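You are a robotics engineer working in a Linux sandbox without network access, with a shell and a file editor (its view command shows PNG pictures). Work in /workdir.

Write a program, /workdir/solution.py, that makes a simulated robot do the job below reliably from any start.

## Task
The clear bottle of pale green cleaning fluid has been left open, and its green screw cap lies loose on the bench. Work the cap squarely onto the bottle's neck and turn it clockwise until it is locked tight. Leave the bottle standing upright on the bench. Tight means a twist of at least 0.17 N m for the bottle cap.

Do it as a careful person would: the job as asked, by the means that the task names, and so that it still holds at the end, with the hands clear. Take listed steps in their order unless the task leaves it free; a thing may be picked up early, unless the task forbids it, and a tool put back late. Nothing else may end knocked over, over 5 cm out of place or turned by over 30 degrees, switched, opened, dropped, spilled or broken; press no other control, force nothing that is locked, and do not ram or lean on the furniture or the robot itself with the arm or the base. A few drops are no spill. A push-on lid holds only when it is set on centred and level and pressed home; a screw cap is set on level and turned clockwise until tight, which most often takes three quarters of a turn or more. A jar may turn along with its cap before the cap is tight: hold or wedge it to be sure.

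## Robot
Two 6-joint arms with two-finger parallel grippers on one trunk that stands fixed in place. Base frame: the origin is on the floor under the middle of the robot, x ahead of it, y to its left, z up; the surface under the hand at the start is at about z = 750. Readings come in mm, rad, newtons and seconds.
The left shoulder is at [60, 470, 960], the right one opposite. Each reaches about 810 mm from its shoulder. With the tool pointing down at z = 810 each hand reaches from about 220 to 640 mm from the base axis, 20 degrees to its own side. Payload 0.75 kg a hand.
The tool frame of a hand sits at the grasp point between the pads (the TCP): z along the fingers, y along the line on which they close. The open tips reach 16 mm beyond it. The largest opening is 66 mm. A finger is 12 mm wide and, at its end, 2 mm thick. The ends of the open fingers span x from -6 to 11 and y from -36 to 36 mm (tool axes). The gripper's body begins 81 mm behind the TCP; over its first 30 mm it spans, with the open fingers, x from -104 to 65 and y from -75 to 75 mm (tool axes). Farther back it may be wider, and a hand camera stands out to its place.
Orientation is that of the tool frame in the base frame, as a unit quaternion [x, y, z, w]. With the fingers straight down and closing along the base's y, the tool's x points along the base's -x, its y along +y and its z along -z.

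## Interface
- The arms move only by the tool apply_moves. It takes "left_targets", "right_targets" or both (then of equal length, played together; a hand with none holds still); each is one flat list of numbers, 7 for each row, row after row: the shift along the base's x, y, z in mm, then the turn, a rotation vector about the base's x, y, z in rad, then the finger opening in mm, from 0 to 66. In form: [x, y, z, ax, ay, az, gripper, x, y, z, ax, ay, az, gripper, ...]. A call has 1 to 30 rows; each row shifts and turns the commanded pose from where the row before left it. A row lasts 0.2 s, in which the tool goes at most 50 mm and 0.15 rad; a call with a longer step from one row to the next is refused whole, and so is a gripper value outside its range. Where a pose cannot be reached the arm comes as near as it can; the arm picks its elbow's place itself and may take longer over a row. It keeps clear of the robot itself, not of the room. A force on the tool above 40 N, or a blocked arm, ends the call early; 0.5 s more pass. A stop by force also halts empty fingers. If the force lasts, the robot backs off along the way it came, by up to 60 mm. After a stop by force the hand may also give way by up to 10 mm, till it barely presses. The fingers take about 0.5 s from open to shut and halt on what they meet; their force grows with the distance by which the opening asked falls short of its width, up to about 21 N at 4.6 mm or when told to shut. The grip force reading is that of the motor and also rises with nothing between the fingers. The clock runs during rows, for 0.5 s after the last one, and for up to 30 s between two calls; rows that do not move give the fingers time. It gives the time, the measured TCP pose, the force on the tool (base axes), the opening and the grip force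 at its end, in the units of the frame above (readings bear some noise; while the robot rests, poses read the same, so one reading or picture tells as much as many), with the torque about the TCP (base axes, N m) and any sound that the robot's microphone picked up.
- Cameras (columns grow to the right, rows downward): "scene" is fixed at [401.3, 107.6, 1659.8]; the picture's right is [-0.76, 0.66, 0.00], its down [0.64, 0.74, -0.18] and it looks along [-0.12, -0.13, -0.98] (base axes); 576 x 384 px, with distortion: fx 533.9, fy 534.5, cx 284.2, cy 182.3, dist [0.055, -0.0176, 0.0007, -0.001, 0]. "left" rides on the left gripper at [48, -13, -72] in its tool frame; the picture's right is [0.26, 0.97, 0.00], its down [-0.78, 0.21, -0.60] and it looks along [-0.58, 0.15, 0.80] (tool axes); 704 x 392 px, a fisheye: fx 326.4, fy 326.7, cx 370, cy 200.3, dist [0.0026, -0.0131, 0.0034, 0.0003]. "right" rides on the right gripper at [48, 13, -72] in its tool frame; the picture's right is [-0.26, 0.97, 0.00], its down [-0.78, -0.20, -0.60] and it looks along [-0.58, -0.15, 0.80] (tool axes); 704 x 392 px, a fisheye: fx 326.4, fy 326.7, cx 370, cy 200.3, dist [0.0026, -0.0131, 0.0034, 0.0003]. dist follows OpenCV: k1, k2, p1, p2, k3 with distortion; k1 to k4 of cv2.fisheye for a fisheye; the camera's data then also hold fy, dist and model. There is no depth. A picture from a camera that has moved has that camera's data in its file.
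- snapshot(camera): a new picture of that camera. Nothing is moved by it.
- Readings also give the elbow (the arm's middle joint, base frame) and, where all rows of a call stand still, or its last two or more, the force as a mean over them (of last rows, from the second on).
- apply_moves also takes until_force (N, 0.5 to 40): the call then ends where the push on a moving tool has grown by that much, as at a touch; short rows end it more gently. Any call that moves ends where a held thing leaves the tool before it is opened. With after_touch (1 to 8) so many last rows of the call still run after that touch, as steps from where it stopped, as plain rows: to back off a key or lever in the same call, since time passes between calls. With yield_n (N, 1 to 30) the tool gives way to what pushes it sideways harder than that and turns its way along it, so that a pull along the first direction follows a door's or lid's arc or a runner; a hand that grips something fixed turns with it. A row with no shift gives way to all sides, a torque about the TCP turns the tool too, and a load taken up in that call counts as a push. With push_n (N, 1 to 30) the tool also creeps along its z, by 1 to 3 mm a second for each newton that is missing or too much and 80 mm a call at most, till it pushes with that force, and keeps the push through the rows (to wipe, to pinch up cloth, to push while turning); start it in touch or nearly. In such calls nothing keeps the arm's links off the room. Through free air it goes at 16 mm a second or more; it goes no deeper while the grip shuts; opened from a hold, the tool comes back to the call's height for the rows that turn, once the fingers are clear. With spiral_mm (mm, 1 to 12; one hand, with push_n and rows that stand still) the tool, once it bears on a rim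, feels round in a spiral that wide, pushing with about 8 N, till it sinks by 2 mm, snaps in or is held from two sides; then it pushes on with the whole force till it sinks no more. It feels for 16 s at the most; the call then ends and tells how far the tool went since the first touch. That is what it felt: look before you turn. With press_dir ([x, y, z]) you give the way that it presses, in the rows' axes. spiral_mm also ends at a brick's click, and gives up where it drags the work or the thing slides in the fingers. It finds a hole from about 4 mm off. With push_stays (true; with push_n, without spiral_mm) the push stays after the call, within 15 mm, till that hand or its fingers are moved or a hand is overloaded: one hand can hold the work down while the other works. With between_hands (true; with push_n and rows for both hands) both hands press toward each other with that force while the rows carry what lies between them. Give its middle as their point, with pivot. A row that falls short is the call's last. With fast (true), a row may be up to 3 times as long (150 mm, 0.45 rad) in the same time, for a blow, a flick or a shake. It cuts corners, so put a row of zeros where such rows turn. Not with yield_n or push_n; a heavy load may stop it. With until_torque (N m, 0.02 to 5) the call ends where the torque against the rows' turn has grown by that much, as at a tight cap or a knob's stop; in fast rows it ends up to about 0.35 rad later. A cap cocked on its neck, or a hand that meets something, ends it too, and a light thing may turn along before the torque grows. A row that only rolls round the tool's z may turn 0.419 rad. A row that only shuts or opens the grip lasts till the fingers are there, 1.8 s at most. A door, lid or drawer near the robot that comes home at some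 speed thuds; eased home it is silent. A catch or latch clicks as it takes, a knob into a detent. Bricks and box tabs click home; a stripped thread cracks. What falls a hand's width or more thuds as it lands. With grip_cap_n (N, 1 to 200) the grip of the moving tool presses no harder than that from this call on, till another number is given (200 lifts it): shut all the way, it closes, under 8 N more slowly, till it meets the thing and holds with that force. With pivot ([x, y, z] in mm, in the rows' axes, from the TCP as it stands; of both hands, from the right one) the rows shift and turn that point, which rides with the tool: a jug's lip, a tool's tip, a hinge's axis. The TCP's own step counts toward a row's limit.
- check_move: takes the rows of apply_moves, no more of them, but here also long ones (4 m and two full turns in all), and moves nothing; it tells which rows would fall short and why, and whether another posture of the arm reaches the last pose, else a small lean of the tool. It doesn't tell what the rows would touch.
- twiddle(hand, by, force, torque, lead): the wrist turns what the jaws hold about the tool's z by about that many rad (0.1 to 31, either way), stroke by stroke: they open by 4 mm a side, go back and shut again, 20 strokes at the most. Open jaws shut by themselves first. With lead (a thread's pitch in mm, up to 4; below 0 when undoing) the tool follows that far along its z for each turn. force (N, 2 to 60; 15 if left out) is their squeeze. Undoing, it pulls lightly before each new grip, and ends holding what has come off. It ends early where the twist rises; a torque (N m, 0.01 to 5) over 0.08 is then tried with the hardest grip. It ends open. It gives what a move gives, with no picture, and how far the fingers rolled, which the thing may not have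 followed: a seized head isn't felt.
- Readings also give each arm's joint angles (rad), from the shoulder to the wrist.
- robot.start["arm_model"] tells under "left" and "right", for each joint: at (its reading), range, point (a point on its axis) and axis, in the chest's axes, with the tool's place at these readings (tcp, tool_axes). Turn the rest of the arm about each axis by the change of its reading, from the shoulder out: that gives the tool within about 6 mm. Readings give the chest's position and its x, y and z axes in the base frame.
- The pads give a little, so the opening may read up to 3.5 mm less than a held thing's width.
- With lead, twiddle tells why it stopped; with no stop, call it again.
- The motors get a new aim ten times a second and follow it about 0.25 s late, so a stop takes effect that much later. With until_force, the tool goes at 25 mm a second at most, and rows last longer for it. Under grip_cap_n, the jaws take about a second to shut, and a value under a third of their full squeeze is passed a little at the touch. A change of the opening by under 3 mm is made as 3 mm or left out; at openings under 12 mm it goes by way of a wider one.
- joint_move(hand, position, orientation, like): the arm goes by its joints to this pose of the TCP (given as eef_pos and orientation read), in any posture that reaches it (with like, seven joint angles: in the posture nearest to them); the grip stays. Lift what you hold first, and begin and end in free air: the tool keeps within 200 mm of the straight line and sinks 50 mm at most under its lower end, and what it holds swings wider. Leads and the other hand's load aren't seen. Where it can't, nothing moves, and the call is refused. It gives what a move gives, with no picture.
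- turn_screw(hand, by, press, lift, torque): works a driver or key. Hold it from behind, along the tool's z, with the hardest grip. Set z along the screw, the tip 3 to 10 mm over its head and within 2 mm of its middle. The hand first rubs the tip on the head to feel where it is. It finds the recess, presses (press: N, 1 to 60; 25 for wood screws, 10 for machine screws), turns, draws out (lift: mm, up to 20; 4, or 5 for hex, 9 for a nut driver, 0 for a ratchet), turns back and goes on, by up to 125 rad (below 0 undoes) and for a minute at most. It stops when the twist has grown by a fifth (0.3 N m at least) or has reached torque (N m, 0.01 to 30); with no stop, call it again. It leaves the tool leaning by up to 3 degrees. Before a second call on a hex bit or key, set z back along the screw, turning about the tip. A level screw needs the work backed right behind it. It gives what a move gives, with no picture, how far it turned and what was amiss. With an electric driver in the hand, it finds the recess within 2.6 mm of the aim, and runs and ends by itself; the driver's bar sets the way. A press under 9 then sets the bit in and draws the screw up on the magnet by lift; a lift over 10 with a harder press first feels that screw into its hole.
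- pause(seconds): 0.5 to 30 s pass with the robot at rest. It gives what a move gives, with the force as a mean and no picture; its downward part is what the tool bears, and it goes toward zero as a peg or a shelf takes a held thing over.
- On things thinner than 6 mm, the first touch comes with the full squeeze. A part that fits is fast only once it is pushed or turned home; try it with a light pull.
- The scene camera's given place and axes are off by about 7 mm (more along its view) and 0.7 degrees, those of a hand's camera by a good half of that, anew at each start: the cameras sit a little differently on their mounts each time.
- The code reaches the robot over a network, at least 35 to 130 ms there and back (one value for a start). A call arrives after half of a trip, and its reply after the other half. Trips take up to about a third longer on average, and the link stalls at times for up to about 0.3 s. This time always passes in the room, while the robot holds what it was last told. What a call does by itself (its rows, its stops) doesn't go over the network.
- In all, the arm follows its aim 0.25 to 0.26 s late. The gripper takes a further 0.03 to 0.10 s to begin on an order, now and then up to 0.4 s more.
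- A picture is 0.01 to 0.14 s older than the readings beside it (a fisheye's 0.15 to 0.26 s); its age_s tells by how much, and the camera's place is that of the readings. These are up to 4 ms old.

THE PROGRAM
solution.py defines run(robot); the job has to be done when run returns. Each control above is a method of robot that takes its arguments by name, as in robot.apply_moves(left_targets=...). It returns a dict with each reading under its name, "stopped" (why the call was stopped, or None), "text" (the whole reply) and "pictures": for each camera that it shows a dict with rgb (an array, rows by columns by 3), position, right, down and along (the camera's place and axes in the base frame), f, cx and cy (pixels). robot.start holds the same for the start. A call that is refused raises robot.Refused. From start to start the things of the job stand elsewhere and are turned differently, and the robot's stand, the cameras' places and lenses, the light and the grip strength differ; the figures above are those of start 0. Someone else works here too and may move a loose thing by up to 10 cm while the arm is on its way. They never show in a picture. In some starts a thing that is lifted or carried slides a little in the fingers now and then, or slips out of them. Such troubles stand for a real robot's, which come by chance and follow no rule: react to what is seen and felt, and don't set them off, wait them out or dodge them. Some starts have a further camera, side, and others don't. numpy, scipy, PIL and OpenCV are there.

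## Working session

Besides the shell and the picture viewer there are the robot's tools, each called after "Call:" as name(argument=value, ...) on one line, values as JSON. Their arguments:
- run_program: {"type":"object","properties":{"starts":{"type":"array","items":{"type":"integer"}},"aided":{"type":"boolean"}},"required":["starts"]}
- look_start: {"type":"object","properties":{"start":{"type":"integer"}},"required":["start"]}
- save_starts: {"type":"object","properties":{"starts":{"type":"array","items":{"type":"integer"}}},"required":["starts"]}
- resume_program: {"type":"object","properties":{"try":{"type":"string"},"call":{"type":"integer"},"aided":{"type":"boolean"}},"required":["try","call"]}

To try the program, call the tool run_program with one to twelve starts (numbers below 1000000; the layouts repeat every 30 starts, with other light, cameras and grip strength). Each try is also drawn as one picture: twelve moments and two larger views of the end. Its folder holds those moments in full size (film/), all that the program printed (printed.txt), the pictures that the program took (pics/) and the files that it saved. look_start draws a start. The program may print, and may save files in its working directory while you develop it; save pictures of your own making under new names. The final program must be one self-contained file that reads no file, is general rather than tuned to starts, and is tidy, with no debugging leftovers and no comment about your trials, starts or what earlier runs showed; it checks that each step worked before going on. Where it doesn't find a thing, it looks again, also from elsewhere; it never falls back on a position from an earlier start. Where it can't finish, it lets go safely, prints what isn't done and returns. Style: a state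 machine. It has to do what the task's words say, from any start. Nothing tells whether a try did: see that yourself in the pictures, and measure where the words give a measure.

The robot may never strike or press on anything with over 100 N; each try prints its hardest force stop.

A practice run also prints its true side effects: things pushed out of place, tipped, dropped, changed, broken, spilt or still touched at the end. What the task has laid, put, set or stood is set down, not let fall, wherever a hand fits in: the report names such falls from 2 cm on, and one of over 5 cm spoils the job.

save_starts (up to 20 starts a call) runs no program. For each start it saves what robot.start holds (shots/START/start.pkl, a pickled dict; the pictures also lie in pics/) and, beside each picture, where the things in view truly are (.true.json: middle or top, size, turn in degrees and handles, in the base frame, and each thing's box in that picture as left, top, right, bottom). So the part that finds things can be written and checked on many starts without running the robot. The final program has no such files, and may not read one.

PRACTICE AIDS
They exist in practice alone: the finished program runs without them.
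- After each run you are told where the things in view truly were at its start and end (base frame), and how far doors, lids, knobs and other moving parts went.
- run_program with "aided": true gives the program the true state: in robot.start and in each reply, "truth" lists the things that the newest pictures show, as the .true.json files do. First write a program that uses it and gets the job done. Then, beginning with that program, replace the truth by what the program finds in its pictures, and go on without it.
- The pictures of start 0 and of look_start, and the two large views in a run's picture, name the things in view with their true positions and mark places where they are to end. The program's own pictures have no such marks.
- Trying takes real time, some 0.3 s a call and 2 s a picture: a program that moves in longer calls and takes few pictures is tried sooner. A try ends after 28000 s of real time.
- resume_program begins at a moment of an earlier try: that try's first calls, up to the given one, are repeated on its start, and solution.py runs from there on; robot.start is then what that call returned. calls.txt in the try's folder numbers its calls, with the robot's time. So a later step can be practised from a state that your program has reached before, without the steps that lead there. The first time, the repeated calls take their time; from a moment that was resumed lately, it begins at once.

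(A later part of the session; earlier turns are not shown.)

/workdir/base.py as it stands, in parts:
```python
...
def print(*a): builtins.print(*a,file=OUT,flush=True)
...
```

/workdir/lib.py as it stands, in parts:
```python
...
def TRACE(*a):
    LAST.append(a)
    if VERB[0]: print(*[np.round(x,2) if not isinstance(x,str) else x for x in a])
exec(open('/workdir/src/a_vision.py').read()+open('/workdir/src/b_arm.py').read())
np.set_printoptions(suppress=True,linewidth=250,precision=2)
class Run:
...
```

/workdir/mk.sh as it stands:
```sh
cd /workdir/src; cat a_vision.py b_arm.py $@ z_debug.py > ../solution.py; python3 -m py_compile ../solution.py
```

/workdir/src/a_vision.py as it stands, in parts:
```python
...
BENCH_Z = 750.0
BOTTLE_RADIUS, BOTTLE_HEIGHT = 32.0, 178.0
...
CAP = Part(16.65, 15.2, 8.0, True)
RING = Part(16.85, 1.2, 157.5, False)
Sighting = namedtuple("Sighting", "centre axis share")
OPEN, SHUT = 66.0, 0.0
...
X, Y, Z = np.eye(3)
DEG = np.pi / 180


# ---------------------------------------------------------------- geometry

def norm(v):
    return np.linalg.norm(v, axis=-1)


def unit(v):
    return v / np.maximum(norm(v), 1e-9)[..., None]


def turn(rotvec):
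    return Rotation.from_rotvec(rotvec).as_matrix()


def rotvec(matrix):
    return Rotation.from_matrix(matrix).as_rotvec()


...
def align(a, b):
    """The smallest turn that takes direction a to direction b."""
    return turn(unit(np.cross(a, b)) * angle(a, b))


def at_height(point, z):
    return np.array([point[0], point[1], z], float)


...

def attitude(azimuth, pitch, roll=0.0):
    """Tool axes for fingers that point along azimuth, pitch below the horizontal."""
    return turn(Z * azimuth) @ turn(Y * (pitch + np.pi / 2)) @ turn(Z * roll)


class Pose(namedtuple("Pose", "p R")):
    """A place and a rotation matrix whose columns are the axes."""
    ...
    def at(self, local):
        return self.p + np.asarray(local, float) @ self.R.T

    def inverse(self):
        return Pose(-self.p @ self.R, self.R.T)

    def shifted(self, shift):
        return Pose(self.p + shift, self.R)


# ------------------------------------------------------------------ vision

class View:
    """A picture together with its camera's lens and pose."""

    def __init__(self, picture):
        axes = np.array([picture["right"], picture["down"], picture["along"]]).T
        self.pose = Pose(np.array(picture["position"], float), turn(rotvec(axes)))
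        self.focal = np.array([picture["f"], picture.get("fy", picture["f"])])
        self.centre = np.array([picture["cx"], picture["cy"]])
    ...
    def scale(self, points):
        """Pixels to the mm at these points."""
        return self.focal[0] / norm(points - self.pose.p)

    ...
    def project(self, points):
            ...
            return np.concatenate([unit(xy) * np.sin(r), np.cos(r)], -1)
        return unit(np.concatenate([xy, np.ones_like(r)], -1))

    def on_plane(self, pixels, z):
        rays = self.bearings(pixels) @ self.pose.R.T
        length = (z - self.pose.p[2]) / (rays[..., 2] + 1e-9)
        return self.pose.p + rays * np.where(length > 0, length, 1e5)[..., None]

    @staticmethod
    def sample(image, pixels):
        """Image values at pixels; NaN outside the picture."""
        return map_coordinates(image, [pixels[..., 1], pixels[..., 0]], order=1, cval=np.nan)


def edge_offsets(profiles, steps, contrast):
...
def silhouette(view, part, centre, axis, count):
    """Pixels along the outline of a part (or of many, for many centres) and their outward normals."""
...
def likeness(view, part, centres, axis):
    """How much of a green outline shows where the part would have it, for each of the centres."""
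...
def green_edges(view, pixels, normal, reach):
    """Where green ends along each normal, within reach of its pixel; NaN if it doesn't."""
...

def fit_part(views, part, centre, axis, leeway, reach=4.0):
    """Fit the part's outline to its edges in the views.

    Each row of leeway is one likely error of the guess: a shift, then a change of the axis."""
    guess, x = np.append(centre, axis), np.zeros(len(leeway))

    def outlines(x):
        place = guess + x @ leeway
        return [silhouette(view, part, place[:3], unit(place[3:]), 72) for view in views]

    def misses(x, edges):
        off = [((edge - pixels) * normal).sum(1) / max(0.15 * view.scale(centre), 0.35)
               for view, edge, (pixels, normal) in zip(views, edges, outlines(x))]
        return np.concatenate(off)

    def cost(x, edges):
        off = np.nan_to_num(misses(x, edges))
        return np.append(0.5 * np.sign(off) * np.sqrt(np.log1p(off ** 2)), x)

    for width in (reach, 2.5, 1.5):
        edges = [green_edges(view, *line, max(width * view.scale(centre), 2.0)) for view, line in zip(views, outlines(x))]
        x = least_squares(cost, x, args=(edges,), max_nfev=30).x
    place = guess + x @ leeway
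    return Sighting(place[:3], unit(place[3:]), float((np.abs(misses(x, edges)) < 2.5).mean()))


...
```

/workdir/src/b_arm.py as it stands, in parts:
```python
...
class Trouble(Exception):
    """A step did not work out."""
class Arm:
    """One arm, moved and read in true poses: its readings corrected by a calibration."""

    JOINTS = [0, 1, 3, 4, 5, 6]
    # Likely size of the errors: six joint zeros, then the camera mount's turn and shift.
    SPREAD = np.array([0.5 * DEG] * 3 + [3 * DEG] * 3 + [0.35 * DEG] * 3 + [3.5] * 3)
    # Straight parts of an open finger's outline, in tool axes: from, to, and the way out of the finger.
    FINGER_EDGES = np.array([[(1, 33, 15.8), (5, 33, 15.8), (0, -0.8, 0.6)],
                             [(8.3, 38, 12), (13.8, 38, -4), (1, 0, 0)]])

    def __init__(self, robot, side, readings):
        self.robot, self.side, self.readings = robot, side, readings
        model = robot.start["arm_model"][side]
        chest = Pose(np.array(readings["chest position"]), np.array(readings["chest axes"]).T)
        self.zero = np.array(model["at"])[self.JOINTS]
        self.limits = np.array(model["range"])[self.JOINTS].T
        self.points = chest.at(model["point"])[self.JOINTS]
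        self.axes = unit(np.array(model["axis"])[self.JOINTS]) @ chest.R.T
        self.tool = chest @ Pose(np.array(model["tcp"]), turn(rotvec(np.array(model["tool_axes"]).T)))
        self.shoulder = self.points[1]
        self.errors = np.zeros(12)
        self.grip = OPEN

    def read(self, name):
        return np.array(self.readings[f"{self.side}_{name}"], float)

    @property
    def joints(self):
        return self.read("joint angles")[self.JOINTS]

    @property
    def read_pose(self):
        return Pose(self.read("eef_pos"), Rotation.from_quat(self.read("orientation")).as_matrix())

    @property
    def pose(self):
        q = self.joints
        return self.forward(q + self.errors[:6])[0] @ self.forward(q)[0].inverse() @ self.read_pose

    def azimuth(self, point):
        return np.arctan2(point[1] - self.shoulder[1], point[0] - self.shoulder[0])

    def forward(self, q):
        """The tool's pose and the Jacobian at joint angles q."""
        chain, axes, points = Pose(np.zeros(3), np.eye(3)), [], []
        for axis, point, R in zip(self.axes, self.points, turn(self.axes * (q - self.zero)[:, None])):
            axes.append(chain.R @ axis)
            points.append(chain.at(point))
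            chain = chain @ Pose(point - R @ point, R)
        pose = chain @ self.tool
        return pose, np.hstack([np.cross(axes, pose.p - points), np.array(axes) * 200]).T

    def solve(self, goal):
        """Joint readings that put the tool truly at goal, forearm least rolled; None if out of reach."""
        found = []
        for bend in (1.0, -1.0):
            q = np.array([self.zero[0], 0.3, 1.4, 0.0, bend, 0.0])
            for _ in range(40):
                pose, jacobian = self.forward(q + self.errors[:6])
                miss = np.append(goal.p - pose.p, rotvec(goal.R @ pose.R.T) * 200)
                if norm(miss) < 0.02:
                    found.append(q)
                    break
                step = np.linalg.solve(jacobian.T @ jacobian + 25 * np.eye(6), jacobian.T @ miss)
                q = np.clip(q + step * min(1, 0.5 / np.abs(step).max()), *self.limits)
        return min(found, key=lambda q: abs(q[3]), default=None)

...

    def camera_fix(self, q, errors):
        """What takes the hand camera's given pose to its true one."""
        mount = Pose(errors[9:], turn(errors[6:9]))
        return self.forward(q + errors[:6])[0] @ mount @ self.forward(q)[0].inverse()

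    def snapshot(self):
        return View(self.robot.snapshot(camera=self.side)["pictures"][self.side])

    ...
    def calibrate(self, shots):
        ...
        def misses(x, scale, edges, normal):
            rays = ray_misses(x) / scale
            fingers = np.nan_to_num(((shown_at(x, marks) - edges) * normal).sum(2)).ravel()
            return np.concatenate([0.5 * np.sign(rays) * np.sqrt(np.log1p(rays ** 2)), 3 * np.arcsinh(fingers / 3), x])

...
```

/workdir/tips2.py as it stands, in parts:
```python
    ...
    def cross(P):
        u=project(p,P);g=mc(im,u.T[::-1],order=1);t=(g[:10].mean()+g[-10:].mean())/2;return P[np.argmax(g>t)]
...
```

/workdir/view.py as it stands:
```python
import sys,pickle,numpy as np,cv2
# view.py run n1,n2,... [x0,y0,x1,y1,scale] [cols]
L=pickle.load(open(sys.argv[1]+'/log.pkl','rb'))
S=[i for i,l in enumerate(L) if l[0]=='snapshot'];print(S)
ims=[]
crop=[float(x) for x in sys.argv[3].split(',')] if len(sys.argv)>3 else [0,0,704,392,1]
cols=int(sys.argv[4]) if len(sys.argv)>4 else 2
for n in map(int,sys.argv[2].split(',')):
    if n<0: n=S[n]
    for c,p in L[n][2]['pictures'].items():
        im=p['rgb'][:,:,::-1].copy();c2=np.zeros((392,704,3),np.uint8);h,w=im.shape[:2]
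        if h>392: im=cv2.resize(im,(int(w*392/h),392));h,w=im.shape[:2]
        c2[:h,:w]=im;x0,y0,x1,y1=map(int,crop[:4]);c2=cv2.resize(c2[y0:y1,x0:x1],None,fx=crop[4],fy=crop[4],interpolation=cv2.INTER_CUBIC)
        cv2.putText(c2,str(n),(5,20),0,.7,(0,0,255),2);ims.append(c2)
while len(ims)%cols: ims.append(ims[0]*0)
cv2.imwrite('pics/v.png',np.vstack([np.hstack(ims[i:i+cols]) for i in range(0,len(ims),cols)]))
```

```bash
cd /workdir && cp src/b_arm.py src/old_b_arm.py && python3 - <<'E'
s=open('src/a_vision.py').read()
i=s.index('def fit_part')
s=s[:i]+'''def likeliest(view, part, centres, axis):
    batches = np.array_split(centres, len(centres) // 3000 + 1)
    scores = np.concatenate([likeness(view, part, batch, axis) for batch in batches])
    return centres[np.argmax(scores)], scores.max()


def fit_part(views, part, centre, axis, shifts, tilts=()):
    """Fit the part's outline to its edges in the views; shifts and tilts are the guess's likely errors."""
    guess = np.append(centre, axis)
    leeway = np.array([(*shift, 0, 0, 0) for shift in shifts] + [(0, 0, 0, *tilt) for tilt in tilts])

    def outlines(x):
        place = guess + x @ leeway
        return [silhouette(view, part, place[:3], unit(place[3:]), 72) for view in views]

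    def misses(x, edges):
        return np.concatenate([((edge - pixels) * normal).sum(1) / max(0.15 * view.scale(centre), 0.35)
                               for view, edge, (pixels, normal) in zip(views, edges, outlines(x))])

    def cost(x, edges):
        return np.append(tamed(np.nan_to_num(misses(x, edges))), x)

    x = np.zeros(len(leeway))
    for reach in (3.5, 2.5, 1.5):
        edges = [green_edges(view, *line, max(reach * view.scale(centre), 2.0)) for view, line in zip(views, outlines(x))]
        x = least_squares(cost, x, args=(edges,), max_nfev=30).x
    place = guess + x @ leeway
    return Sighting(place[:3], unit(place[3:]), float((np.abs(misses(x, edges)) < 2.5).mean()))


def find_near(views, part, guess, axis, shifts, tilts=()):
    """A sighting of the part within about twice the likely errors of a guess, or None."""
    centre, score = likeliest(views[-1], part, guess + lattice(*[np.linspace(-2, 2, 15)] * 3) @ shifts, axis)
    seen = fit_part(views, part, centre, axis, shifts, tilts)
    TRACE("near", "cap" if part.solid else "ring", seen.centre, seen.axis / DEG, score, seen.share)
    return seen if score > 0.3 and seen.share > 0.4 else None


def find_on_bench(view, part):
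    """The centre of the cap that lies flat, or of the standing bottle's ring, anywhere within reach; or None."""
    centres = lattice(np.arange(190, 660, 2.0), np.arange(-420, 420, 2.0), BENCH_Z + part.level)
    to_green = cv2.distanceTransform((view.green < 0.12).astype(np.uint8), cv2.DIST_L2, 3)
    centres = centres[view.sample(to_green, view.project(centres)) < view.scale(centres) * part.radius]
    if not len(centres):
        return None
    centre, score = likeliest(view, part, centres, Z)
    if not view.fisheye:
        TRACE("scene", "cap" if part.solid else "ring", centre, score)
        return centre if score > (0.75 if part.solid else 0.4) else None
    seen = fit_part([view], part, centre, Z, np.diag([30, 30, 3]))
    TRACE("found", "cap" if part.solid else "ring", seen.centre, score, seen.share)
    return seen.centre if score > 0.45 and seen.share > 0.6 else None
'''
s=s.replace('''def attitude(''','''def lattice(*steps):
    return np.stack(np.meshgrid(*steps), -1).reshape(-1, len(steps))


def tamed(misses):
    """Residuals for a least squares fit in which outliers count little."""
    return 0.5 * np.sign(misses) * np.sqrt(np.log1p(misses ** 2))


def attitude(''')
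open('src/a_vision.py','w').write(s)

s=open('src/b_arm.py').read()
i,j=s.index('    def solve('),s.index('    def camera_fix')
s=s[:i]+'''    def solve_from(self, q, goal):
        """Joint readings near q that put the tool truly at goal; None if there are none."""
        for _ in range(40):
            pose, jacobian = self.forward(q + self.errors[:6])
            miss = pose.step_to(goal) * [1, 1, 1, 200, 200, 200]
            if norm(miss) < 0.02:
                break
            step = np.linalg.solve(jacobian.T @ jacobian + 25 * np.eye(6), jacobian.T @ miss)
            q = np.clip(q + step * min(1, 0.5 / np.abs(step).max()), *self.limits)
        return q if norm(miss) < 2 else None

    def solve(self, goal):
        """The posture for goal in which the forearm is least rolled; None if it is out of reach."""
        found = [self.solve_from(np.array([self.zero[0], 0.3, 1.4, 0.0, bend, 0.0]), goal) for bend in (1, -1)]
        return min((q for q in found if q is not None), key=lambda q: abs(q[3]), default=None)

    def can_reach(self, goal):
        q = self.solve(goal)
        if q is None or q[2] < self.LEAST_BEND:
            return False
        row = [*map(float, self.read_pose.step_to(self.forward(q)[0])), self.grip]
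        return "fall short" not in self.robot.check_move(**{f"{self.side}_targets": row})["text"]

    def call(self, control, **arguments):
        reply = getattr(self.robot, control)(**arguments)
        self.readings.update(reply)
        return reply

    def play(self, steps, **options):
        """Run rows; give the reason if they were stopped."""
        for first in range(0, len(steps), 30):
            rows = [float(value) for step in steps[first:first + 30] for value in (*step, self.grip)]
            stopped = self.call("apply_moves", **{f"{self.side}_targets": rows}, **options)["stopped"]
            if stopped:
                self.lead = np.zeros(6)
                return stopped
        return None

    def move(self, goal, pace=20.0, rest=1):
        """Move straight towards goal, pace mm a row, with each joint's command led through its friction."""
        start, q = self.pose, self.joints
        end = self.solve(goal)
        roll = end[5] - q[5] if end is not None and abs(end[5] - q[5]) > 2 else 0.0
        step = start.step_to(goal.rolled(-roll))
        count = int(max(norm(step[:3]) / pace, (norm(step[3:]) + abs(roll)) / 0.1)) + 1
        aims = [self.forward(q + self.lead)[0]]
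        for share in np.arange(1, count + 1) / count:
            ahead = self.solve_from(q, start.stepped(step * share).rolled(roll * share))
            if ahead is None:
                raise Trouble(f"the {self.side} hand cannot reach {np.round(goal.p)}")
            q, self.lead = ahead, np.clip(self.lead + 6 * (ahead - q), -self.LAG, self.LAG)
            aims.append(self.forward(q + self.lead)[0])
        stopped = self.play([a.step_to(b) for a, b in zip(aims, aims[1:])] + [STILL] * rest)
        if stopped:
            raise Trouble(stopped)
        self.lead = np.clip(q + self.lead - self.joints, -self.LAG, self.LAG)
        TRACE("      miss", -self.pose.step_to(goal) * [1, 1, 1, 1 / DEG, 1 / DEG, 1 / DEG], "at", self.pose.p)

    def go(self, goal, within=8.0, pace=20.0):
        """Move to goal, and make up for the soft joints till the tool is within so many mm."""
        for _ in range(6):
            self.move(goal, pace)
            miss = self.pose.step_to(goal)
            if norm(miss[:3]) < within and norm(miss[3:]) < (0.5 + 0.5 * within) * DEG:
                return
        if norm(miss[:3]) > within + 4:
            raise Trouble(f"the {self.side} hand does not get to {np.round(goal.p)}")

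    def swing(self, goal):
        """Go to goal by the joints, for large changes of the wrist's posture."""
        q = self.solve(goal)
        if q is None:
            raise Trouble(f"the {self.side} hand cannot reach {np.round(goal.p)}")
        aim = self.forward(q)[0]
        self.lead = np.clip(self.lead + q - self.joints, -self.LAG, self.LAG)
        self.call("joint_move", hand=self.side, position=aim.p.tolist(),
                  orientation=Rotation.from_matrix(aim.R).as_quat().tolist(), like=np.insert(q, 2, 0).tolist())

    def set_grip(self, opening):
        self.grip = opening
        self.play([STILL] * 4)

    def holds(self, width):
        return self.grip == SHUT and abs(self.read("width") - width) < 5

'''+s[j:]
s=s.replace('''    @property
    def joints(self):
        return self.read("joint angles")[self.JOINTS]
''','''    @property
    def joints(self):
        """The joint readings, refined by the finer reading of the tool's pose."""
        q = self.read("joint angles")[self.JOINTS]
        pose, jacobian = self.forward(q)
        return q + self.joint_step(jacobian, pose.step_to(self.read_pose))
''').replace('''        q = self.joints
        return self.forward(q + self.errors[:6])[0] @ self.forward(q)[0].inverse() @ self.read_pose
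''','''        return self.forward(self.joints + self.errors[:6])[0]
''').replace('''    def solve_from''','''    @staticmethod
    def joint_step(jacobian, step):
        weighted = jacobian.T * LEVERS ** 2
        return np.linalg.solve(weighted @ jacobian + 25 * np.eye(6), weighted @ step)

    def solve_from''').replace('''            miss = pose.step_to(goal) * [1, 1, 1, 200, 200, 200]
            if norm(miss) < 0.02:
                break
            step = np.linalg.solve(jacobian.T @ jacobian + 25 * np.eye(6), jacobian.T @ miss)
''','''            miss = pose.step_to(goal)
            if norm(miss * LEVERS) < 0.02:
                break
            step = self.joint_step(jacobian, miss)
''').replace('return q if norm(miss) < 2 else None','return q if norm(miss * LEVERS) < 2 else None').replace('np.array(axes) * 200]).T','axes]).T').replace('''        self.grip = OPEN
''','''        self.lead = np.zeros(6)
        self.grip = OPEN
''').replace('''    # Likely size''','''    LEAST_BEND = 0.45
    # How far friction keeps each moving joint behind its command.
    LAG = np.array([2, 17, 8, 2, 4, 2]) * 1e-3
    # Likely size''').replace('0.5 * np.sign(rays) * np.sqrt(np.log1p(rays ** 2))','tamed(rays)')
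open('src/b_arm.py','w').write(s)
s=open('src/a_vision.py').read()
s=s.replace('''        return Pose(self.p + shift, self.R)
''','''        return Pose(self.p + shift, self.R)

    def rolled(self, roll):
        return Pose(self.p, self.R @ turn(Z * roll))

    def step_to(self, other):
        """The shift and the turn, in base axes, that lead to another pose."""
        return np.append(other.p - self.p, rotvec(other.R @ self.R.T))

    def stepped(self, step):
        return Pose(self.p + step[:3], turn(step[3:]) @ self.R)
''').replace('''DEG = np.pi / 180
''','''DEG = np.pi / 180
STILL = np.zeros(6)
LEVERS = np.array([1, 1, 1, 200, 200, 200])     # makes a step's turn comparable with its shift
''')
open('src/a_vision.py','w').write(s)
E
cat > t5.py <<'E'
from lib import *
r=Run('005_start10')
for h in('right','left'):
    a=r.arm[h]
    for n in(0,5,9,20,26,32,47,58):
        a.readings=r.rd[n];q=a.read('joint angles')[a.JOINTS]
        print(h,n,a.forward(q)[0].step_to(a.read_pose)*[1,1,1,57,57,57],(a.joints-q)*1e3)
a=r.arm['right']
for p,pitch in(((420,-100,767),90),((420,-50,767),90),((420,0,767),90),((420,0,767),75),((470,0,767),75),((470,0,767),65),((470,0,860),65),((470,0,960),65),((470,0,960),55),((375,-70,935),90),((375,-70,1000),90),((540,50,767),50)):
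    p=np.array(p,float);print(p,pitch,a.solve(Pose(p,attitude(a.azimuth(p),pitch*DEG))))
a=r.arm['left']
for p,pitch in(((375,-70,828),17),((300,154,828),17),((500,120,828),17),((400,150,1000),17),((400,150,970),25),((450,180,970),25),((300,200,970),25)):
    p=np.array(p,float);print(p,pitch,a.solve(Pose(p,attitude(a.azimuth(p),pitch*DEG))))
E
python3 t5.py
```

```text
right 0 [ 0.4   0.33  0.46  0.11 -0.11 -0.06] [-0.16 -0.15 -1.37 -0.2  -1.19  0.97]
right 5 [ 0.33  0.43 -0.09  0.13 -0.02 -0.05] [-0.45  0.93 -0.19  0.96 -2.53  0.84]
right 9 [ 0.27  0.09 -0.18 -0.02  0.11 -0.07] [-0.96  1.43 -1.7   2.4   1.17 -1.17]
right 20 [-0.28 -0.02 -0.58 -0.15 -0.02  0.12] [ 1.75  0.77  1.04 -2.35 -0.32  0.21]
right 26 [-0.21  0.17 -0.23  0.04 -0.06 -0.02] [ 0.84 -0.75  1.74 -0.2  -2.31  1.26]
right 32 [-0.18  0.12 -0.02  0.09  0.09 -0.06] [-0.44 -0.12  0.3   2.39 -0.17 -0.29]
right 47 [-0.    0.22 -0.13  0.02  0.08  0.01] [-0.15  1.19 -1.87  1.35  1.42 -1.08]
right 58 [ 0.13 -0.28 -0.08 -0.01  0.06  0.06] [-1.01  0.46 -0.48  0.67  1.02 -2.48]
left 0 [ 0.39  0.36 -0.19  0.04 -0.09 -0.02] [-0.55 -0.46  1.21 -1.67 -1.13 -1.11]
left 5 [ 0.2  -0.01 -0.1  -0.07  0.09 -0.06] [-1.46  0.52 -0.33  2.01 -0.06 -2.24]
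left 9 [ 0.09  0.16 -0.29  0.04  0.03 -0.02] [-0.4   0.24  0.68 -0.12 -0.01 -0.71]
left 20 [-0.18  0.16 -0.28  0.04 -0.02  0.15] [ 1.24 -0.18  1.13 -2.49  0.07  4.66]
left 26 [-0.23 -0.21  0.34 -0.15  0.   -0.03] [-0.05 -0.67  0.93  5.05 -0.98 -3.8 ]
left 32 [ 0.18  0.21 -0.16 -0.04 -0.05  0.08] [-0.42 -0.61  1.64 -0.43 -2.21  1.13]
left 47 [-0.27 -0.02 -0.2  -0.01  0.13  0.08] [-0.01  0.45 -0.32  1.21  1.51  1.37]
left 58 [-0.34 -0.58 -0.65  0.01  0.12 -0.19] [-0.21  1.53 -1.19 -4.29  1.24  2.35]
[ 420. -100.  767.] 90 [0.8  0.82 1.29 0.02 1.04 0.03]
[420. -50. 767.] 90 [0.86 0.95 1.03 0.02 1.17 0.03]
[420.   0. 767.] 90 [0.92 1.15 0.62 0.02 1.38 0.03]
[420.   0. 767.] 75 [0.92 0.91 1.13 0.02 0.85 0.03]
[470.   0. 767.] 75 [0.85 1.04 0.86 0.02 0.98 0.03]
[470.   0. 767.] 65 [0.85 0.93 1.13 0.02 0.65 0.03]
[470.   0. 860.] 65 [0.85 0.78 1.09 0.02 0.84 0.03]
[470.   0. 960.] 65 [0.85 0.7  0.89 0.02 1.12 0.03]
[470.   0. 960.] 55 [0.85 0.58 1.17 0.02 0.79 0.03]
[375. -70. 935.] 90 [0.9  0.57 1.14 0.02 1.43 0.03]
[ 375.  -70. 1000.] 90 [0.9  0.56 0.95 0.02 1.64 0.03]
[540.  50. 767.] 50 [0.83 1.16 0.77 0.02 0.53 0.03]
[375. -70. 828.] 17 [ 1.04  0.79  1.71  0.01 -0.64  0.01]
[300. 154. 828.] 17 [ 0.92  0.53  2.6   0.01 -1.28  0.01]
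[500. 120. 828.] 17 [ 0.67  0.68  1.99  0.01 -0.81  0.01]
[ 400.  150. 1000.] 17 [ 0.75 -0.03  2.33  0.01 -0.45  0.01]
[400. 150. 970.] 25 [ 0.75  0.01  2.29  0.01 -0.32  0.01]
[450. 180. 970.] 25 [ 0.64  0.07  2.22  0.01 -0.3   0.01]
[300. 200. 970.] 25 [ 0.84 -0.32  2.65  0.01 -0.34  0.01]
```

```bash
cd /workdir && cat > src/c_job.py <<'E'


# --------------------------------------------------------------------- job

# Viewpoints for calibrating each arm: place, then azimuth, pitch and roll in degrees.
TOURS = {
    "right": [((330, -200, 990), 0, 88, 40), ((400, -130, 1000), 20, 60, 80), ((330, -260, 1020), -20, 62, -20),
              ((420, -220, 985), 15, 75, 10), ((310, -130, 1040), -20, 50, 45), ((390, -150, 985), 0, 85, 75),
              ((320, -220, 985), 0, 88, 5)],
    "left": [((340, 140, 1000), 0, 88, -55), ((390, 60, 1000), -20, 62, -80), ((300, 170, 1040), 20, 65, -5),
             ((400, 130, 990), 0, 82, -10), ((310, 60, 1030), 15, 48, -40), ((400, 90, 1050), -15, 40, -25),
             ((300, 200, 1010), 0, 85, -10)]}
WORK_SPOT = np.array([375.0, -70.0, BENCH_Z])       # where both hands reach well
GRIP_LEVEL, GRIP_PITCH = 76.0, 17 * DEG
NECK_LENGTH = 20.5
SEATED_CAP, TIGHT_CAP = 19.5, 16.5      # the cap's centre above the ring
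THREAD_LEAD = 3.5 / (2 * np.pi)
LOOSE = 48.0
TIGHT_TORQUE = 0.17
HAND_BODY = lattice(np.linspace(-116, 65, 10), np.linspace(-75, 75, 9), [-81])


class Job:
    def __init__(self, robot):
        self.robot = robot
        readings = dict(robot.start)
        self.left, self.right = Arm(robot, "left", readings), Arm(robot, "right", readings)
        self.ring_in_hand = None
        self.cap_in_hand = None
        self.neck = None

    def scene(self):
        return View(self.robot.snapshot(camera="scene")["pictures"]["scene"])

    def viewpoints(self, arm):
        for place, azimuth, pitch, roll in TOURS[arm.side]:
            yield Pose(np.array(place, float), attitude(arm.azimuth(place) + azimuth * DEG, pitch * DEG, roll * DEG))

    def locate(self, arm, part):
        for look in (arm.look, self.scene):
            centre = find_on_bench(look(), part)
            if centre is not None:
                return centre
        raise Trouble("not found")

    @property
    def bottle(self):
        """The held bottle's pose, with its origin in the ring."""
        return self.left.pose @ self.ring_in_hand

    def calibrate(self):
        for arm in (self.right, self.left):
            shots = []
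            for viewpoint in self.viewpoints(arm):
                arm.move(viewpoint, 25, rest=3)
                shots.append((arm.joints, arm.snapshot()))
            TRACE("calibrated", arm.calibrate(shots))
        return self.grip_bottle

    def side_grip(self, ring):
        for offset in (0, 15, 30, 45):
            azimuth = self.left.azimuth(ring) - offset * DEG
            grip = Pose(ring - Z * (RING.level - GRIP_LEVEL), attitude(azimuth, GRIP_PITCH))
            back = -turn(Z * azimuth) @ X
            if self.left.can_reach(grip) and self.left.can_reach(grip.shifted(75 * back - 10 * Z)):
                return grip, back
        raise Trouble("the bottle is out of reach")

    def grip_bottle(self):
        left = self.left
        ring = self.locate(left, RING)
        above = Pose(ring, attitude(left.azimuth(ring), 75 * DEG))
        left.go(Pose(above.at([25, 0, -100]), above.R))
        ring = find_on_bench(left.look(), RING)
        if ring is None or norm(ring - above.p) > 40:
            return self.grip_bottle
        grip, back = self.side_grip(ring)
        left.swing(Pose(at_height(grip.p + 70 * back, 1000), grip.R))
        left.go(grip.shifted(65 * back), 3)
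        seen = find_near([left.look()], RING, ring, Z, np.diag([5, 5, 1.5]))
        if seen is None:
            raise Trouble("bottle moved")
        grip = grip.shifted(seen.centre - ring)
        for distance, within in ((36, 1.0), (18, 1.5), (2, 2.0)):
            left.go(grip.shifted(distance * back), within, 5)
        left.set_grip(SHUT)
        if not left.holds(2 * BOTTLE_RADIUS):
            raise Trouble("no bottle")
        self.ring_in_hand = left.pose.inverse() @ Pose(seen.centre, np.eye(3))
        self.standing_height = seen.centre[2]
        return self.pick_cap

    def cap_grip(self, cap, R):
        return Pose(cap - R @ [1.0, 0, 7.0] + 2.5 * Z, R)

    def cap_attitude(self, cap):
        right = self.right
        for pitch, roll in ((90, 0), (90, 40), (90, -40), (90, 80), (90, -80), (78, 0), (66, 0), (56, 0), (48, 0)):
            grip = self.cap_grip(cap, attitude(right.azimuth(cap), pitch * DEG, roll * DEG))
            room = norm((grip.at(HAND_BODY) - self.bottle.p)[:, :2]).min() - BOTTLE_RADIUS
            q = right.solve(grip)
            if room > 15 and q is not None and q[2] > 0.8 and right.can_reach(grip):
                TRACE("attitude", pitch, roll, room)
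                return grip.R
        raise Trouble("the cap is out of reach")

    def pick_cap(self):
        right = self.right
        cap = self.locate(right, CAP)
        R = self.cap_attitude(cap)
        for offset, within in (((40, 0, -140), 8), ((0, 0, -55), 3), ((0, 0, -24), 1.2)):
            right.go(self.cap_grip(cap, R).shifted(R @ offset), within, 20 if within > 2 else 8)
            seen = find_on_bench(right.look(), CAP)
            if seen is None or norm(seen - cap) > 30:
                right.go(right.pose.shifted(Z * (950 - right.pose.p[2])))
                return self.pick_cap
            cap = seen
        right.go(self.cap_grip(cap, R), 1.5, 5)
        right.set_grip(SHUT)
        self.cap_in_hand = Sighting(right.pose.inverse().at(cap) * [1, 0, 1], right.pose.R[2], 1.0)
        TRACE("expected", self.cap_in_hand.centre, self.cap_in_hand.axis / DEG)
        right.go(right.pose.shifted(20 * Z), 6, 6)
        self.check_cap(right.look())
        return self.carry_bottle

    def check_cap(self, view):
        hand, cap = self.right.pose, self.cap_in_hand
        axis = hand.R @ cap.axis
        seen = self.right.holds(2 * CAP.radius) and find_near(
            [view], CAP, hand.at(cap.centre), axis, hand.R.T * [[4], [1], [4]], [0.15 * np.cross(hand.R[:, 1], axis)])
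        if not seen:
            raise Trouble("the cap is not in the hand")
        self.cap_in_hand = Sighting(hand.inverse().at(seen.centre), seen.axis @ hand.R, seen.share)
        TRACE("in hand", self.cap_in_hand.centre, self.cap_in_hand.axis / DEG)

    def cap_at(self, centre):
        """The right hand's pose that holds the cap level with its centre here."""
        R = attitude(self.right.azimuth(centre), 90 * DEG)
        R = align(R @ self.cap_in_hand.axis, Z) @ R
        return Pose(centre - R @ self.cap_in_hand.centre, R)

    def bottle_at(self, ring):
        """The left hand's pose that holds the bottle upright with its ring here."""
        R = turn(Z * self.left.azimuth(ring))
        fingers = self.ring_in_hand.R[2]
        return Pose(ring, R @ turn(-Z * np.arctan2(fingers[1], fingers[0]))) @ self.ring_in_hand.inverse()

    def carry_bottle(self):
        left, right = self.left, self.right
        right.go(Pose(WORK_SPOT + [25, -170, 40], right.pose.R))
        left.go(left.pose.shifted(12 * Z), 4, 4)
        spot = at_height(WORK_SPOT, self.standing_height)
        left.go(self.bottle_at(spot + 12 * Z), 4, 10)
        left.move(self.bottle_at(spot), 3)
        for _ in range(6):
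            height = left.pose.p[2]
            left.move(self.bottle_at(self.bottle.p - 4 * Z), 2)
            if height - left.pose.p[2] < 1.5:
                break
        if not left.holds(2 * BOTTLE_RADIUS):
            raise Trouble("no bottle")
        return self.seat_cap

    def seat_cap(self):
        right = self.right
        over = self.cap_at(self.bottle.p + 55 * Z)
        right.go(Pose(at_height(right.pose.p, over.p[2] + 10), right.pose.R))
        views = []
        for offset in ([0, 45, 0], [45, 0, 0]):
            right.go(over.shifted(attitude(right.azimuth(over.p), 90 * DEG) @ offset), 5)
            views.append(right.look())
        self.check_cap(views[-1])
        self.neck = neck = find_near(views, RING, self.bottle.p, self.bottle.R[:, 2], np.diag([7, 7, 4]))
        if neck is None:
            raise Trouble("no neck")
        touching = NECK_LENGTH + CAP.level
        right.go(self.cap_at(neck.centre + (touching + 14) * neck.axis), 3, 10)
        right.go(self.cap_at(neck.centre + (touching + 4) * neck.axis), 0.8, 3)
        right.look()
        def offset():
            return right.pose.at(self.cap_in_hand.centre) - neck.centre
        TRACE("OFFSET", offset())
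        right.move(self.cap_at(neck.centre + (SEATED_CAP + 2) * neck.axis), 1.5)
        TRACE("OFFSET", offset())
        right.look()
        if offset()[2] > SEATED_CAP + 4.5:
            right.play([STILL] * 10, push_n=6, spiral_mm=4, press_dir=[0, 0, -1])
            TRACE("OFFSET", offset())
            right.look()
        if offset()[2] > SEATED_CAP + 4.5:
            return self.seat_cap
        right.set_grip(LOOSE)
        return self.screw_cap

    def screw_cap(self):
        right, neck = self.right, self.neck
        cap = neck.centre + SEATED_CAP * neck.axis
        R = align(Z, neck.axis) @ attitude(right.azimuth(cap), 90 * DEG, -2.8)
        right.go(right.pose.shifted(25 * Z), 4, 6)
        right.go(Pose(cap + 28 * neck.axis, R), 2)
        seen = find_near([right.look()], CAP, cap, neck.axis, np.diag([3, 3, 4]))
        right.go(Pose(cap + 7 * neck.axis, R), 1.0, 4)
        right.set_grip(SHUT)
        right.look()
        torques = []
        while right.joints[5] < 2.6:
            rising = len(torques) > 2 and torques[-1] > np.median(torques[:6]) + 0.1
            step = 0.12 if rising else 0.3
            hand = right.pose
            right.move(Pose(hand.p - Z * step * THREAD_LEAD, align(hand.R[:, 2], -neck.axis) @ hand.R).rolled(step), rest=3)
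            torques.append(right.read("moment")[2])
            if torques[-1] > 0.5:
                break
        TRACE("torques", np.array(torques))
        right.look()
        right.set_grip(LOOSE)
        return self.let_go

    def let_go(self):
        left, right = self.left, self.right
        right.go(right.pose.shifted(60 * Z), 8, 8)
        left.go(self.bottle_at(self.bottle.p), 2, 2)
        left.set_grip(OPEN)
        back = -unit(left.pose.R[:, 2] * [1, 1, 0])
        left.go(left.pose.shifted(70 * back), 8, 5)
        find_near([right.look()], CAP, self.neck.centre + TIGHT_CAP * Z, Z, np.diag([5, 5, 4]))
        return None


def run(robot):
    job = Job(robot)
    state = job.calibrate
    for _ in range(12):
        TRACE("=====", state.__name__)
        state = state()
        if state is None:
            break
E
sh mk.sh c_job.py
```

```text
(no output)
```

Call:
run_program(starts=[10,5,6], aided=true)

```text
start 10: the program crashed; ended at 111 s after 80 calls; force stops 0; side effects: fluid bottle is still touched; fluid bottle/cap is still touched; picture: runs/013_start10/film.png
truly, at the start (base frame, mm): cleaning fluid bottle middle [435.0, 100.0, 839.0], turned -113.0 degrees; bottle cap middle [420.0, -100.0, 758.0], turned -90.0 degrees; fan rotor middle [547.0, 360.0, 1156.0], turned to -0.2 degrees (shut 0.0, open 360.0); tilting fan head middle [547.0, 389.0, 1157.0], turned to -0.0 degrees (shut 0.0, open 30.0); speaker module middle [642.0, -127.0, 789.0], turned -88.0 degrees; opened phone middle [692.0, -106.0, 789.0], turned -88.0 degrees; table fan middle [551.0, 424.0, 935.0], turned -90.0 degrees
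truly, at the end (base frame, mm): cleaning fluid bottle middle [378.0, -72.0, 839.0], turned -128.0 degrees; bottle cap middle [344.0, -103.0, 962.0], turned -84.0 degrees; speaker module middle [642.0, -127.0, 789.0], turned -88.0 degrees; opened phone middle [692.0, -106.0, 789.0], turned -88.0 degrees; logic board middle [702.0, -114.0, 788.0], turned -88.0 degrees; speaker module middle [649.0, 156.0, 800.0], turned -85.0 degrees; speaker module middle [662.0, 151.0, 793.0], turned -81.0 degrees; curved tweezers middle [719.0, -239.0, 787.0], turned -5.0 degrees; tweezer arm middle [709.0, -236.0, 792.0], turned to 3.2 degrees (shut 0.0, open 3.0); rear camera middle [753.0, -124.0, 789.0], turned -88.0 degrees; repair mat middle [750.0, -100.0, 786.0], turned -88.0 degrees; lap desk middle [767.0, -72.0, 766.0], turned -90.0 degrees; connector plate middle [775.0, -42.0, 786.0], turned -87.0 degrees; logic board middle [707.0, 173.0, 799.0], turned -85.0 degrees; opened phone middle [697.0, 180.0, 800.0], turned -85.0 degrees; left folding leg middle [768.0, 43.0, 760.0], turned to 0.1 degrees (shut 0.0, open 102.0)
truly, parts that move: fan rotor turns from 0 (shut) to 360 (open) degrees: -0.2 at the start, -0.2 to -0.2 on the way, -0.2 at the end; tilting fan head turns from 0 (shut) to 30 (open) degrees: -0 at the start, -0 to -0 on the way, -0 at the end; tweezer arm turns from 0 (shut) to 3 (open) degrees: 3.2 at the start, 3.2 to 3.2 on the way, 3.2 at the end; fan dial turns from 0 (shut) to 120 (open) degrees: 0 at the start, 0 to 0 on the way, 0 at the end; cross screwdriver swivel turns from 0 (shut) to 360 (open) degrees: -1.6 at the start, -1.6 to -1.6 on the way, -1.6 at the end; lamp switch turns from -12 (shut) to 12 (open) degrees: 12 at the start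, 12 to 12 on the way, 12 at the end; left folding leg turns from 0 (shut) to 102 (open) degrees: 0.1 at the start, 0.1 to 0.1 on the way, 0.1 at the end; right folding leg turns from 0 (shut) to 102 (open) degrees: 0.1 at the start, 0.1 to 0.1 on the way, 0.1 at the end
Traceback (most recent call last):
  File "solution.py", line 774, in run
    try: _run(_Spy(robot))
         ~~~~^^^^^^^^^^^^^
  File "solution.py", line 738, in run
    state = state()
  File "solution.py", line 678, in seat_cap
    raise Trouble("no neck")
<run_path>.Trouble: no neck

start 5: the program crashed; ended at 104 s after 67 calls; force stops 0; side effects: fluid bottle is still touched; fluid bottle/cap is still touched; picture: runs/013_start5/film.png
truly, at the start (base frame, mm): cleaning fluid bottle middle [497.0, 123.0, 839.0], turned 133.0 degrees; fan rotor middle [597.0, 459.0, 1156.0], turned to -0.2 degrees (shut 0.0, open 360.0); tilting fan head middle [597.0, 489.0, 1157.0], turned to -0.0 degrees (shut 0.0, open 30.0); bottle cap middle [470.0, 0.0, 758.0], turned -90.0 degrees; fan dial middle [566.0, 531.0, 951.0], turned to 0.0 degrees (shut 0.0, open 120.0)
truly, at the end (base frame, mm): cleaning fluid bottle middle [499.0, 121.0, 839.0], turned 133.0 degrees; bottle cap middle [411.0, -244.0, 788.0], turned -87.0 degrees; speaker module middle [692.0, -27.0, 789.0], turned -88.0 degrees; opened phone middle [742.0, -6.0, 789.0], turned -88.0 degrees; logic board middle [752.0, -14.0, 788.0], turned -88.0 degrees; opened phone middle [747.0, 280.0, 800.0], turned -85.0 degrees; opened phone middle [759.0, 277.0, 793.0], turned -82.0 degrees; mobile phone middle [760.0, 274.0, 786.0], turned -88.0 degrees; left folding leg middle [818.0, 143.0, 760.0],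 turned to 0.1 degrees (shut 0.0, open 102.0); repair mat middle [800.0, 0.0, 786.0], turned -88.0 degrees; lap desk middle [817.0, 28.0, 766.0], turned -90.0 degrees; ribbed parts tray middle [776.0, 338.0, 752.0], turned -90.0 degrees; curved tweezers middle [769.0, -139.0, 787.0], turned -5.0 degrees; tweezer arm middle [759.0, -136.0, 792.0], turned to 3.2 degrees (shut 0.0, open 3.0); right folding leg middle [818.0, -87.0, 760.0], turned to 0.1 degrees (shut 0.0, open 102.0); phone housing middle [909.0, 264.0, 816.0], turned -89.0 degrees
truly, parts that move: fan rotor turns from 0 (shut) to 360 (open) degrees: -0.2 at the start, -0.2 to -0.2 on the way, -0.2 at the end; tilting fan head turns from 0 (shut) to 30 (open) degrees: -0 at the start, -0 to -0 on the way, -0 at the end; fan dial turns from 0 (shut) to 120 (open) degrees: 0 at the start, 0 to 0 on the way, 0 at the end; tweezer arm turns from 0 (shut) to 3 (open) degrees: 3.2 at the start, 3.2 to 3.2 on the way, 3.2 at the end; lamp switch turns from -12 (shut) to 12 (open) degrees: 12 at the start, 12 to 12 on the way, 12 at the end; left folding leg turns from 0 (shut) to 102 (open) degrees: 0.1 at the start, 0.1 to 0.1 on the way, 0.1 at the end; right folding leg turns from 0 (shut) to 102 (open) degrees: 0.1 at the start, 0.1 to 0.1 on the way, 0.1 at the end; flat screwdriver swivel turns from 0 (shut) to 360 (open) degrees: 0 at the start, 0 to 0 on the way, 0 at the end
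Traceback (most recent call last):
  File "solution.py", line 774, in run
    try: _run(_Spy(robot))
         ~~~~^^^^^^^^^^^^^
  File "solution.py", line 738, in run
    state = state()
  File "solution.py", line 653, in carry_bottle
    right.go(Pose(WORK_SPOT + [25, -170, 40], right.pose.R))
    ~~~~~~~~^^^^^^^^^^^^^^^^^^^^^^^^^^^^^^^^^^^^^^^^^^^^^^^^
  File "solution.py", line 398, in go
    self.move(goal, pace)
    ~~~~~~~~~^^^^^^^^^^^^
  File "solution.py", line 386, in move
    raise Trouble(f"the {self.side} hand cannot reach {np.round(goal.p)}")
<run_path>.Trouble: the right hand cannot reach [ 400. -240.  790.]

start 6: the program crashed; ended at 118 s after 86 calls; force stops 0; side effects: fluid bottle is still touched; fluid bottle/cap is still touched; picture: runs/013_start6/film.png
truly, at the start (base frame, mm): cleaning fluid bottle middle [345.0, 71.0, 839.0], turned -27.0 degrees; bottle cap middle [420.0, -50.0, 758.0], turned -90.0 degrees; fan rotor middle [547.0, 410.0, 1156.0], turned to -0.2 degrees (shut 0.0, open 360.0); tilting fan head middle [547.0, 439.0, 1157.0], turned to -0.0 degrees (shut 0.0, open 30.0); speaker module middle [642.0, -77.0, 789.0], turned -88.0 degrees; fan dial middle [516.0, 481.0, 951.0], turned to 0.0 degrees (shut 0.0, open 120.0); opened phone middle [692.0, -56.0, 789.0], turned -88.0 degrees; logic board middle [702.0, -64.0, 788.0], turned -88.0 degrees; speaker module middle [649.0, 206.0, 800.0], turned -85.0 degrees
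truly, at the end (base frame, mm): cleaning fluid bottle middle [368.0, -77.0, 840.0], turned -33.0 degrees; bottle cap middle [348.0, -106.0, 977.0], turned -70.0 degrees; opened phone middle [692.0, -56.0, 789.0], turned -88.0 degrees; logic board middle [702.0, -64.0, 788.0], turned -88.0 degrees; tweezer arm middle [709.0, -186.0, 792.0], turned to 3.2 degrees (shut 0.0, open 3.0); repair mat middle [750.0, -50.0, 786.0], turned -88.0 degrees; speaker module middle [649.0, 206.0, 800.0], turned -85.0 degrees; right folding leg middle [768.0, -137.0, 760.0], turned to 0.1 degrees (shut 0.0, open 102.0); lap desk middle [767.0, -22.0, 766.0], turned -90.0 degrees; front camera middle [803.0, -60.0, 787.0], turned -88.0 degrees; left folding leg middle [768.0, 93.0, 760.0], turned to 0.1 degrees (shut 0.0, open 102.0); logic board middle [707.0, 223.0, 799.0], turned -85.0 degrees
truly, parts that move: fan rotor turns from 0 (shut) to 360 (open) degrees: -0.2 at the start, -0.2 to -0.2 on the way, -0.2 at the end; tilting fan head turns from 0 (shut) to 30 (open) degrees: -0 at the start, -0 to -0 on the way, -0 at the end; fan dial turns from 0 (shut) to 120 (open) degrees: 0 at the start, 0 to 0 on the way, 0 at the end; tweezer arm turns from 0 (shut) to 3 (open) degrees: 3.2 at the start, 3.2 to 3.2 on the way, 3.2 at the end; lamp switch turns from -12 (shut) to 12 (open) degrees: 12 at the start, 12 to 12 on the way, 12 at the end; left folding leg turns from 0 (shut) to 102 (open) degrees: 0.1 at the start, 0.1 to 0.1 on the way, 0.1 at the end; right folding leg turns from 0 (shut) to 102 (open) degrees: 0.1 at the start, 0.1 to 0.1 on the way, 0.1 at the end; cross screwdriver swivel turns from 0 (shut) to 360 (open) degrees: -1.6 at the start, -1.6 to -1.6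 on the way, -1.6 at the end
Traceback (most recent call last):
  File "solution.py", line 774, in run
    try: _run(_Spy(robot))
         ~~~~^^^^^^^^^^^^^
  File "solution.py", line 738, in run
    state = state()
  File "solution.py", line 678, in seat_cap
    raise Trouble("no neck")
<run_path>.Trouble: no neck
```

```bash
cd /workdir && cat > o.sh <<'E'
# compact log: o.sh run [from-state]
sed -n "/===== ${2:-calibrate}/,\$p" /workdir/runs/$1/out.txt | grep -v -E "^#[0-9]+ (apply|check|joint)|^fingers|^  File|^    [a-z~]" | sed "s/('bottle', /B(/; s/('le cap', /C(/; s/\.0,/,/g; s/\.0]/]/g; s/  */ /g" | cut -c1-200
E
sh o.sh 013_start10 grip_bottle; python3 view.py runs/013_start10 -2,-1; cp pics/v.png pics/v1.png;python3 view.py runs/013_start6 -2,-1; python3 -c "
import cv2,numpy as np
cv2.imwrite('pics/v.png',np.vstack([cv2.imread('pics/v1.png'),cv2.imread('pics/v.png')]))"
```

```text
===== grip_bottle
#29 snap left B([435, 100, 839], -113, 0) C([420, -100, 758], -90, 0)
found ring [432.57 101.33 907.59] 1. 0.89
 miss [-1.31 0.72 0.03 0.28 0.52 -0.07] at [395.7 137.24 997.75]
#31 snap left B([435, 100, 839], -113, 0) C([420, -100, 758], -90, 0)
found ring [433.36 100.71 907.14] 1. 0.96
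 miss [-1.9 0.92 -0.7 0.15 0.01 -0.12] at [385.25 147.34 824.94]
#36 snap left B([435, 100, 839], -113, 0) C([420, -100, 758], -90, 0)
near ring [433.09 100.68 908.32] [ 0. 0. 57.3] 0.76 0.81
 miss [ 1.67 1.03 0.64 -0.42 -0.42 0.47] at [409.16 127.02 827.46]
 miss [-1.15 -0.7 -2.05 0.28 0.2 -0.13] at [406.34 125.29 824.77]
 miss [-0.24 -0.72 0.34 0.04 0.03 -0.09] at [407.26 125.27 827.15]
 miss [ 0.6 0.55 -1.27 0.11 -0.01 -0.16] at [420.89 113.89 825.54]
 miss [ 0.69 0.77 -2.27 0.36 0.16 -0.2 ] at [420.98 114.1 824.55]
 miss [-0.5 1.06 -2.05 0.04 0.27 0.28] at [419.8 114.39 824.77]
 miss [ 0.12 0.76 -0.76 0.33 0.14 0.24] at [420.41 114.09 826.05]
 miss [-0.01 0.73 -0.75 0.27 0.16 0.18] at [431.66 102.81 826.06]
===== pick_cap
#46 snap right B([436, 100, 839], -114, 0) C([420, -100, 758], -90, 0)
found cap [ 422.5 -100.58 755.55] 1. 1.
attitude 90 0 35.6
 miss [ 1.38 -0.66 -4.94 -0.59 0.48 -0.12] at [ 396.56 -129.08 900.11]
#49 snap right B([436, 100, 839], -114, 0) C([420, -100, 758], -90, 0)
found cap [ 422.12 -101.44 757.25] 1. 0.97
 miss [-2.7 -0.39 -7.89 -0.56 0.51 0.09] at [ 420.12 -101.12 813.86]
 miss [-2.89 -0.29 -6.7 -0.6 0.61 0.09] at [ 419.93 -101.02 815.05]
 miss [ 0.5 -0.39 -4.59 -0.23 0.27 -0.02] at [ 423.33 -101.12 817.15]
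 miss [ 1.21 0.42 0.42 0.2 -0.17 -0.02] at [ 424.03 -100.31 822.17]
#54 snap right B([436, 99, 839], -114, 0) C([420, -100, 758], -90, 0)
found cap [ 422.23 -101.75 757.72] 1. 0.93
 miss [ 0.06 -0.16 6.4 0.35 -0.47 0.04] at [ 422.99 -101.2 797.62]
 miss [-1.66 -1.79 -1.71 -0.16 0.19 0.04] at [ 421.27 -102.82 789.51]
 miss [-1.15 -1.3 -1.73 -0.14 0.44 0.04] at [ 421.78 -102.34 789.49]
 miss [ 1.95 1.34 -0.79 0.25 -0.51 0. ] at [424.88 -99.7 790.43]
 miss [-0.14 -0.28 -0.61 -0.12 0.08 0.04] at [ 422.79 -101.32 790.61]
#60 snap right B([437, 99, 839], -114, 0) C([420, -100, 758], -90, 0)
found cap [ 422.1 -101.86 757.51] 1. 0.99
 miss [-0.93 -1.37 -0.37 -0.1 0.1 0.08] at [ 421.87 -102.52 766.64]
 miss [-1.12 -0.87 -1.38 -0.29 0.27 -0.07] at [ 421.68 -102.02 765.64]
 miss [-0.12 -0.18 -1.18 -0.15 0.2 -0.07] at [ 422.68 -101.32 765.84]
expected [1.94 0. 8.73] [ -0.11 0.01 -57.3 ]
 miss [-1.21 -1.92 -7.24 -0.78 0.67 -0.03] at [ 422.36 -102.54 779. ]
 miss [ 0.41 0.49 1.06 -0.06 0.09 -0.04] at [ 423.98 -100.12 787.31]
#67 snap right B([437, 99, 839], -114, 0) C([420, -99, 780], -90, 0)
near cap [ 422.81 -100.97 778.99] [-0.03 -0.07 57.3 ] 1. 0.79
in hand [1.43 0.23 8.32] [ 0.06 0.01 -57.3 ]
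===== carry_bottle
 miss [-0.44 3.43 7.06 0.75 -0. 0.2 ] at [ 399.56 -236.57 797.06]
 miss [ -3.8 3.48 -10.86 1.4 1.38 0.09] at [429.46 104.18 827.27]
 miss [-2.03 1.41 -3.41 0.67 0.68 0.12] at [431.23 102.11 834.72]
 miss [-0.29 -0.46 0.75 -0.11 -0.13 0.08] at [432.97 100.24 838.88]
 miss [ 0.41 0.11 -0.49 -0.41 -0.13 -0.1 ] at [374.73 -68.02 837.56]
 miss [ 0.23 0.08 1.34 -0.29 -0.09 -0.08] at [374.56 -68.05 827.39]
 miss [ 0.33 -1.53 3.88 -0.57 -0.14 0.06] at [374.76 -69.17 827.29]
===== seat_cap
 miss [ 6.56 2.89 3.93 0.32 -0.79 -0.12] at [ 406.01 -234.37 986.82]
 miss [ 4.36 1.8 5.14 0.32 -0.79 0.03] at [ 403.81 -235.47 988.02]
 miss [-0.47 0.1 -1.94 -0.52 -0.09 -0.03] at [340.51 -41.25 970.94]
#78 snap right B([378, -72, 839], -128, 0) C([336, -41, 963], -84, 1)
 miss [-0.73 0.67 -3.01 -0.4 0.04 0.09] at [ 347.7 -103.88 969.88]
#80 snap right B([378, -72, 839], -128, 0) C([344, -103, 962], -84, 1)
near cap [ 346.54 -105.16 961.38] [-0.09 0.24 57.3 ] 1. 0.61
in hand [1.66 0.16 8.5 ] [ 0.27 0.01 -57.3 ]
near ring [372.57 -57.68 917.91] [-0.23 0.73 57.29] 0.18 0.1
Traceback (most recent call last):
<run_path>.Trouble: no neck

cpu 8.97
[2, 4, 6, 8, 10, 12, 14, 16, 18, 20, 22, 24, 26, 28, 29, 31, 36, 46, 49, 54, 60, 67, 78, 80]
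[2, 4, 6, 8, 10, 12, 14, 16, 18, 20, 22, 24, 26, 28, 29, 30, 32, 38, 49, 54, 57, 64, 73, 84, 86]
```

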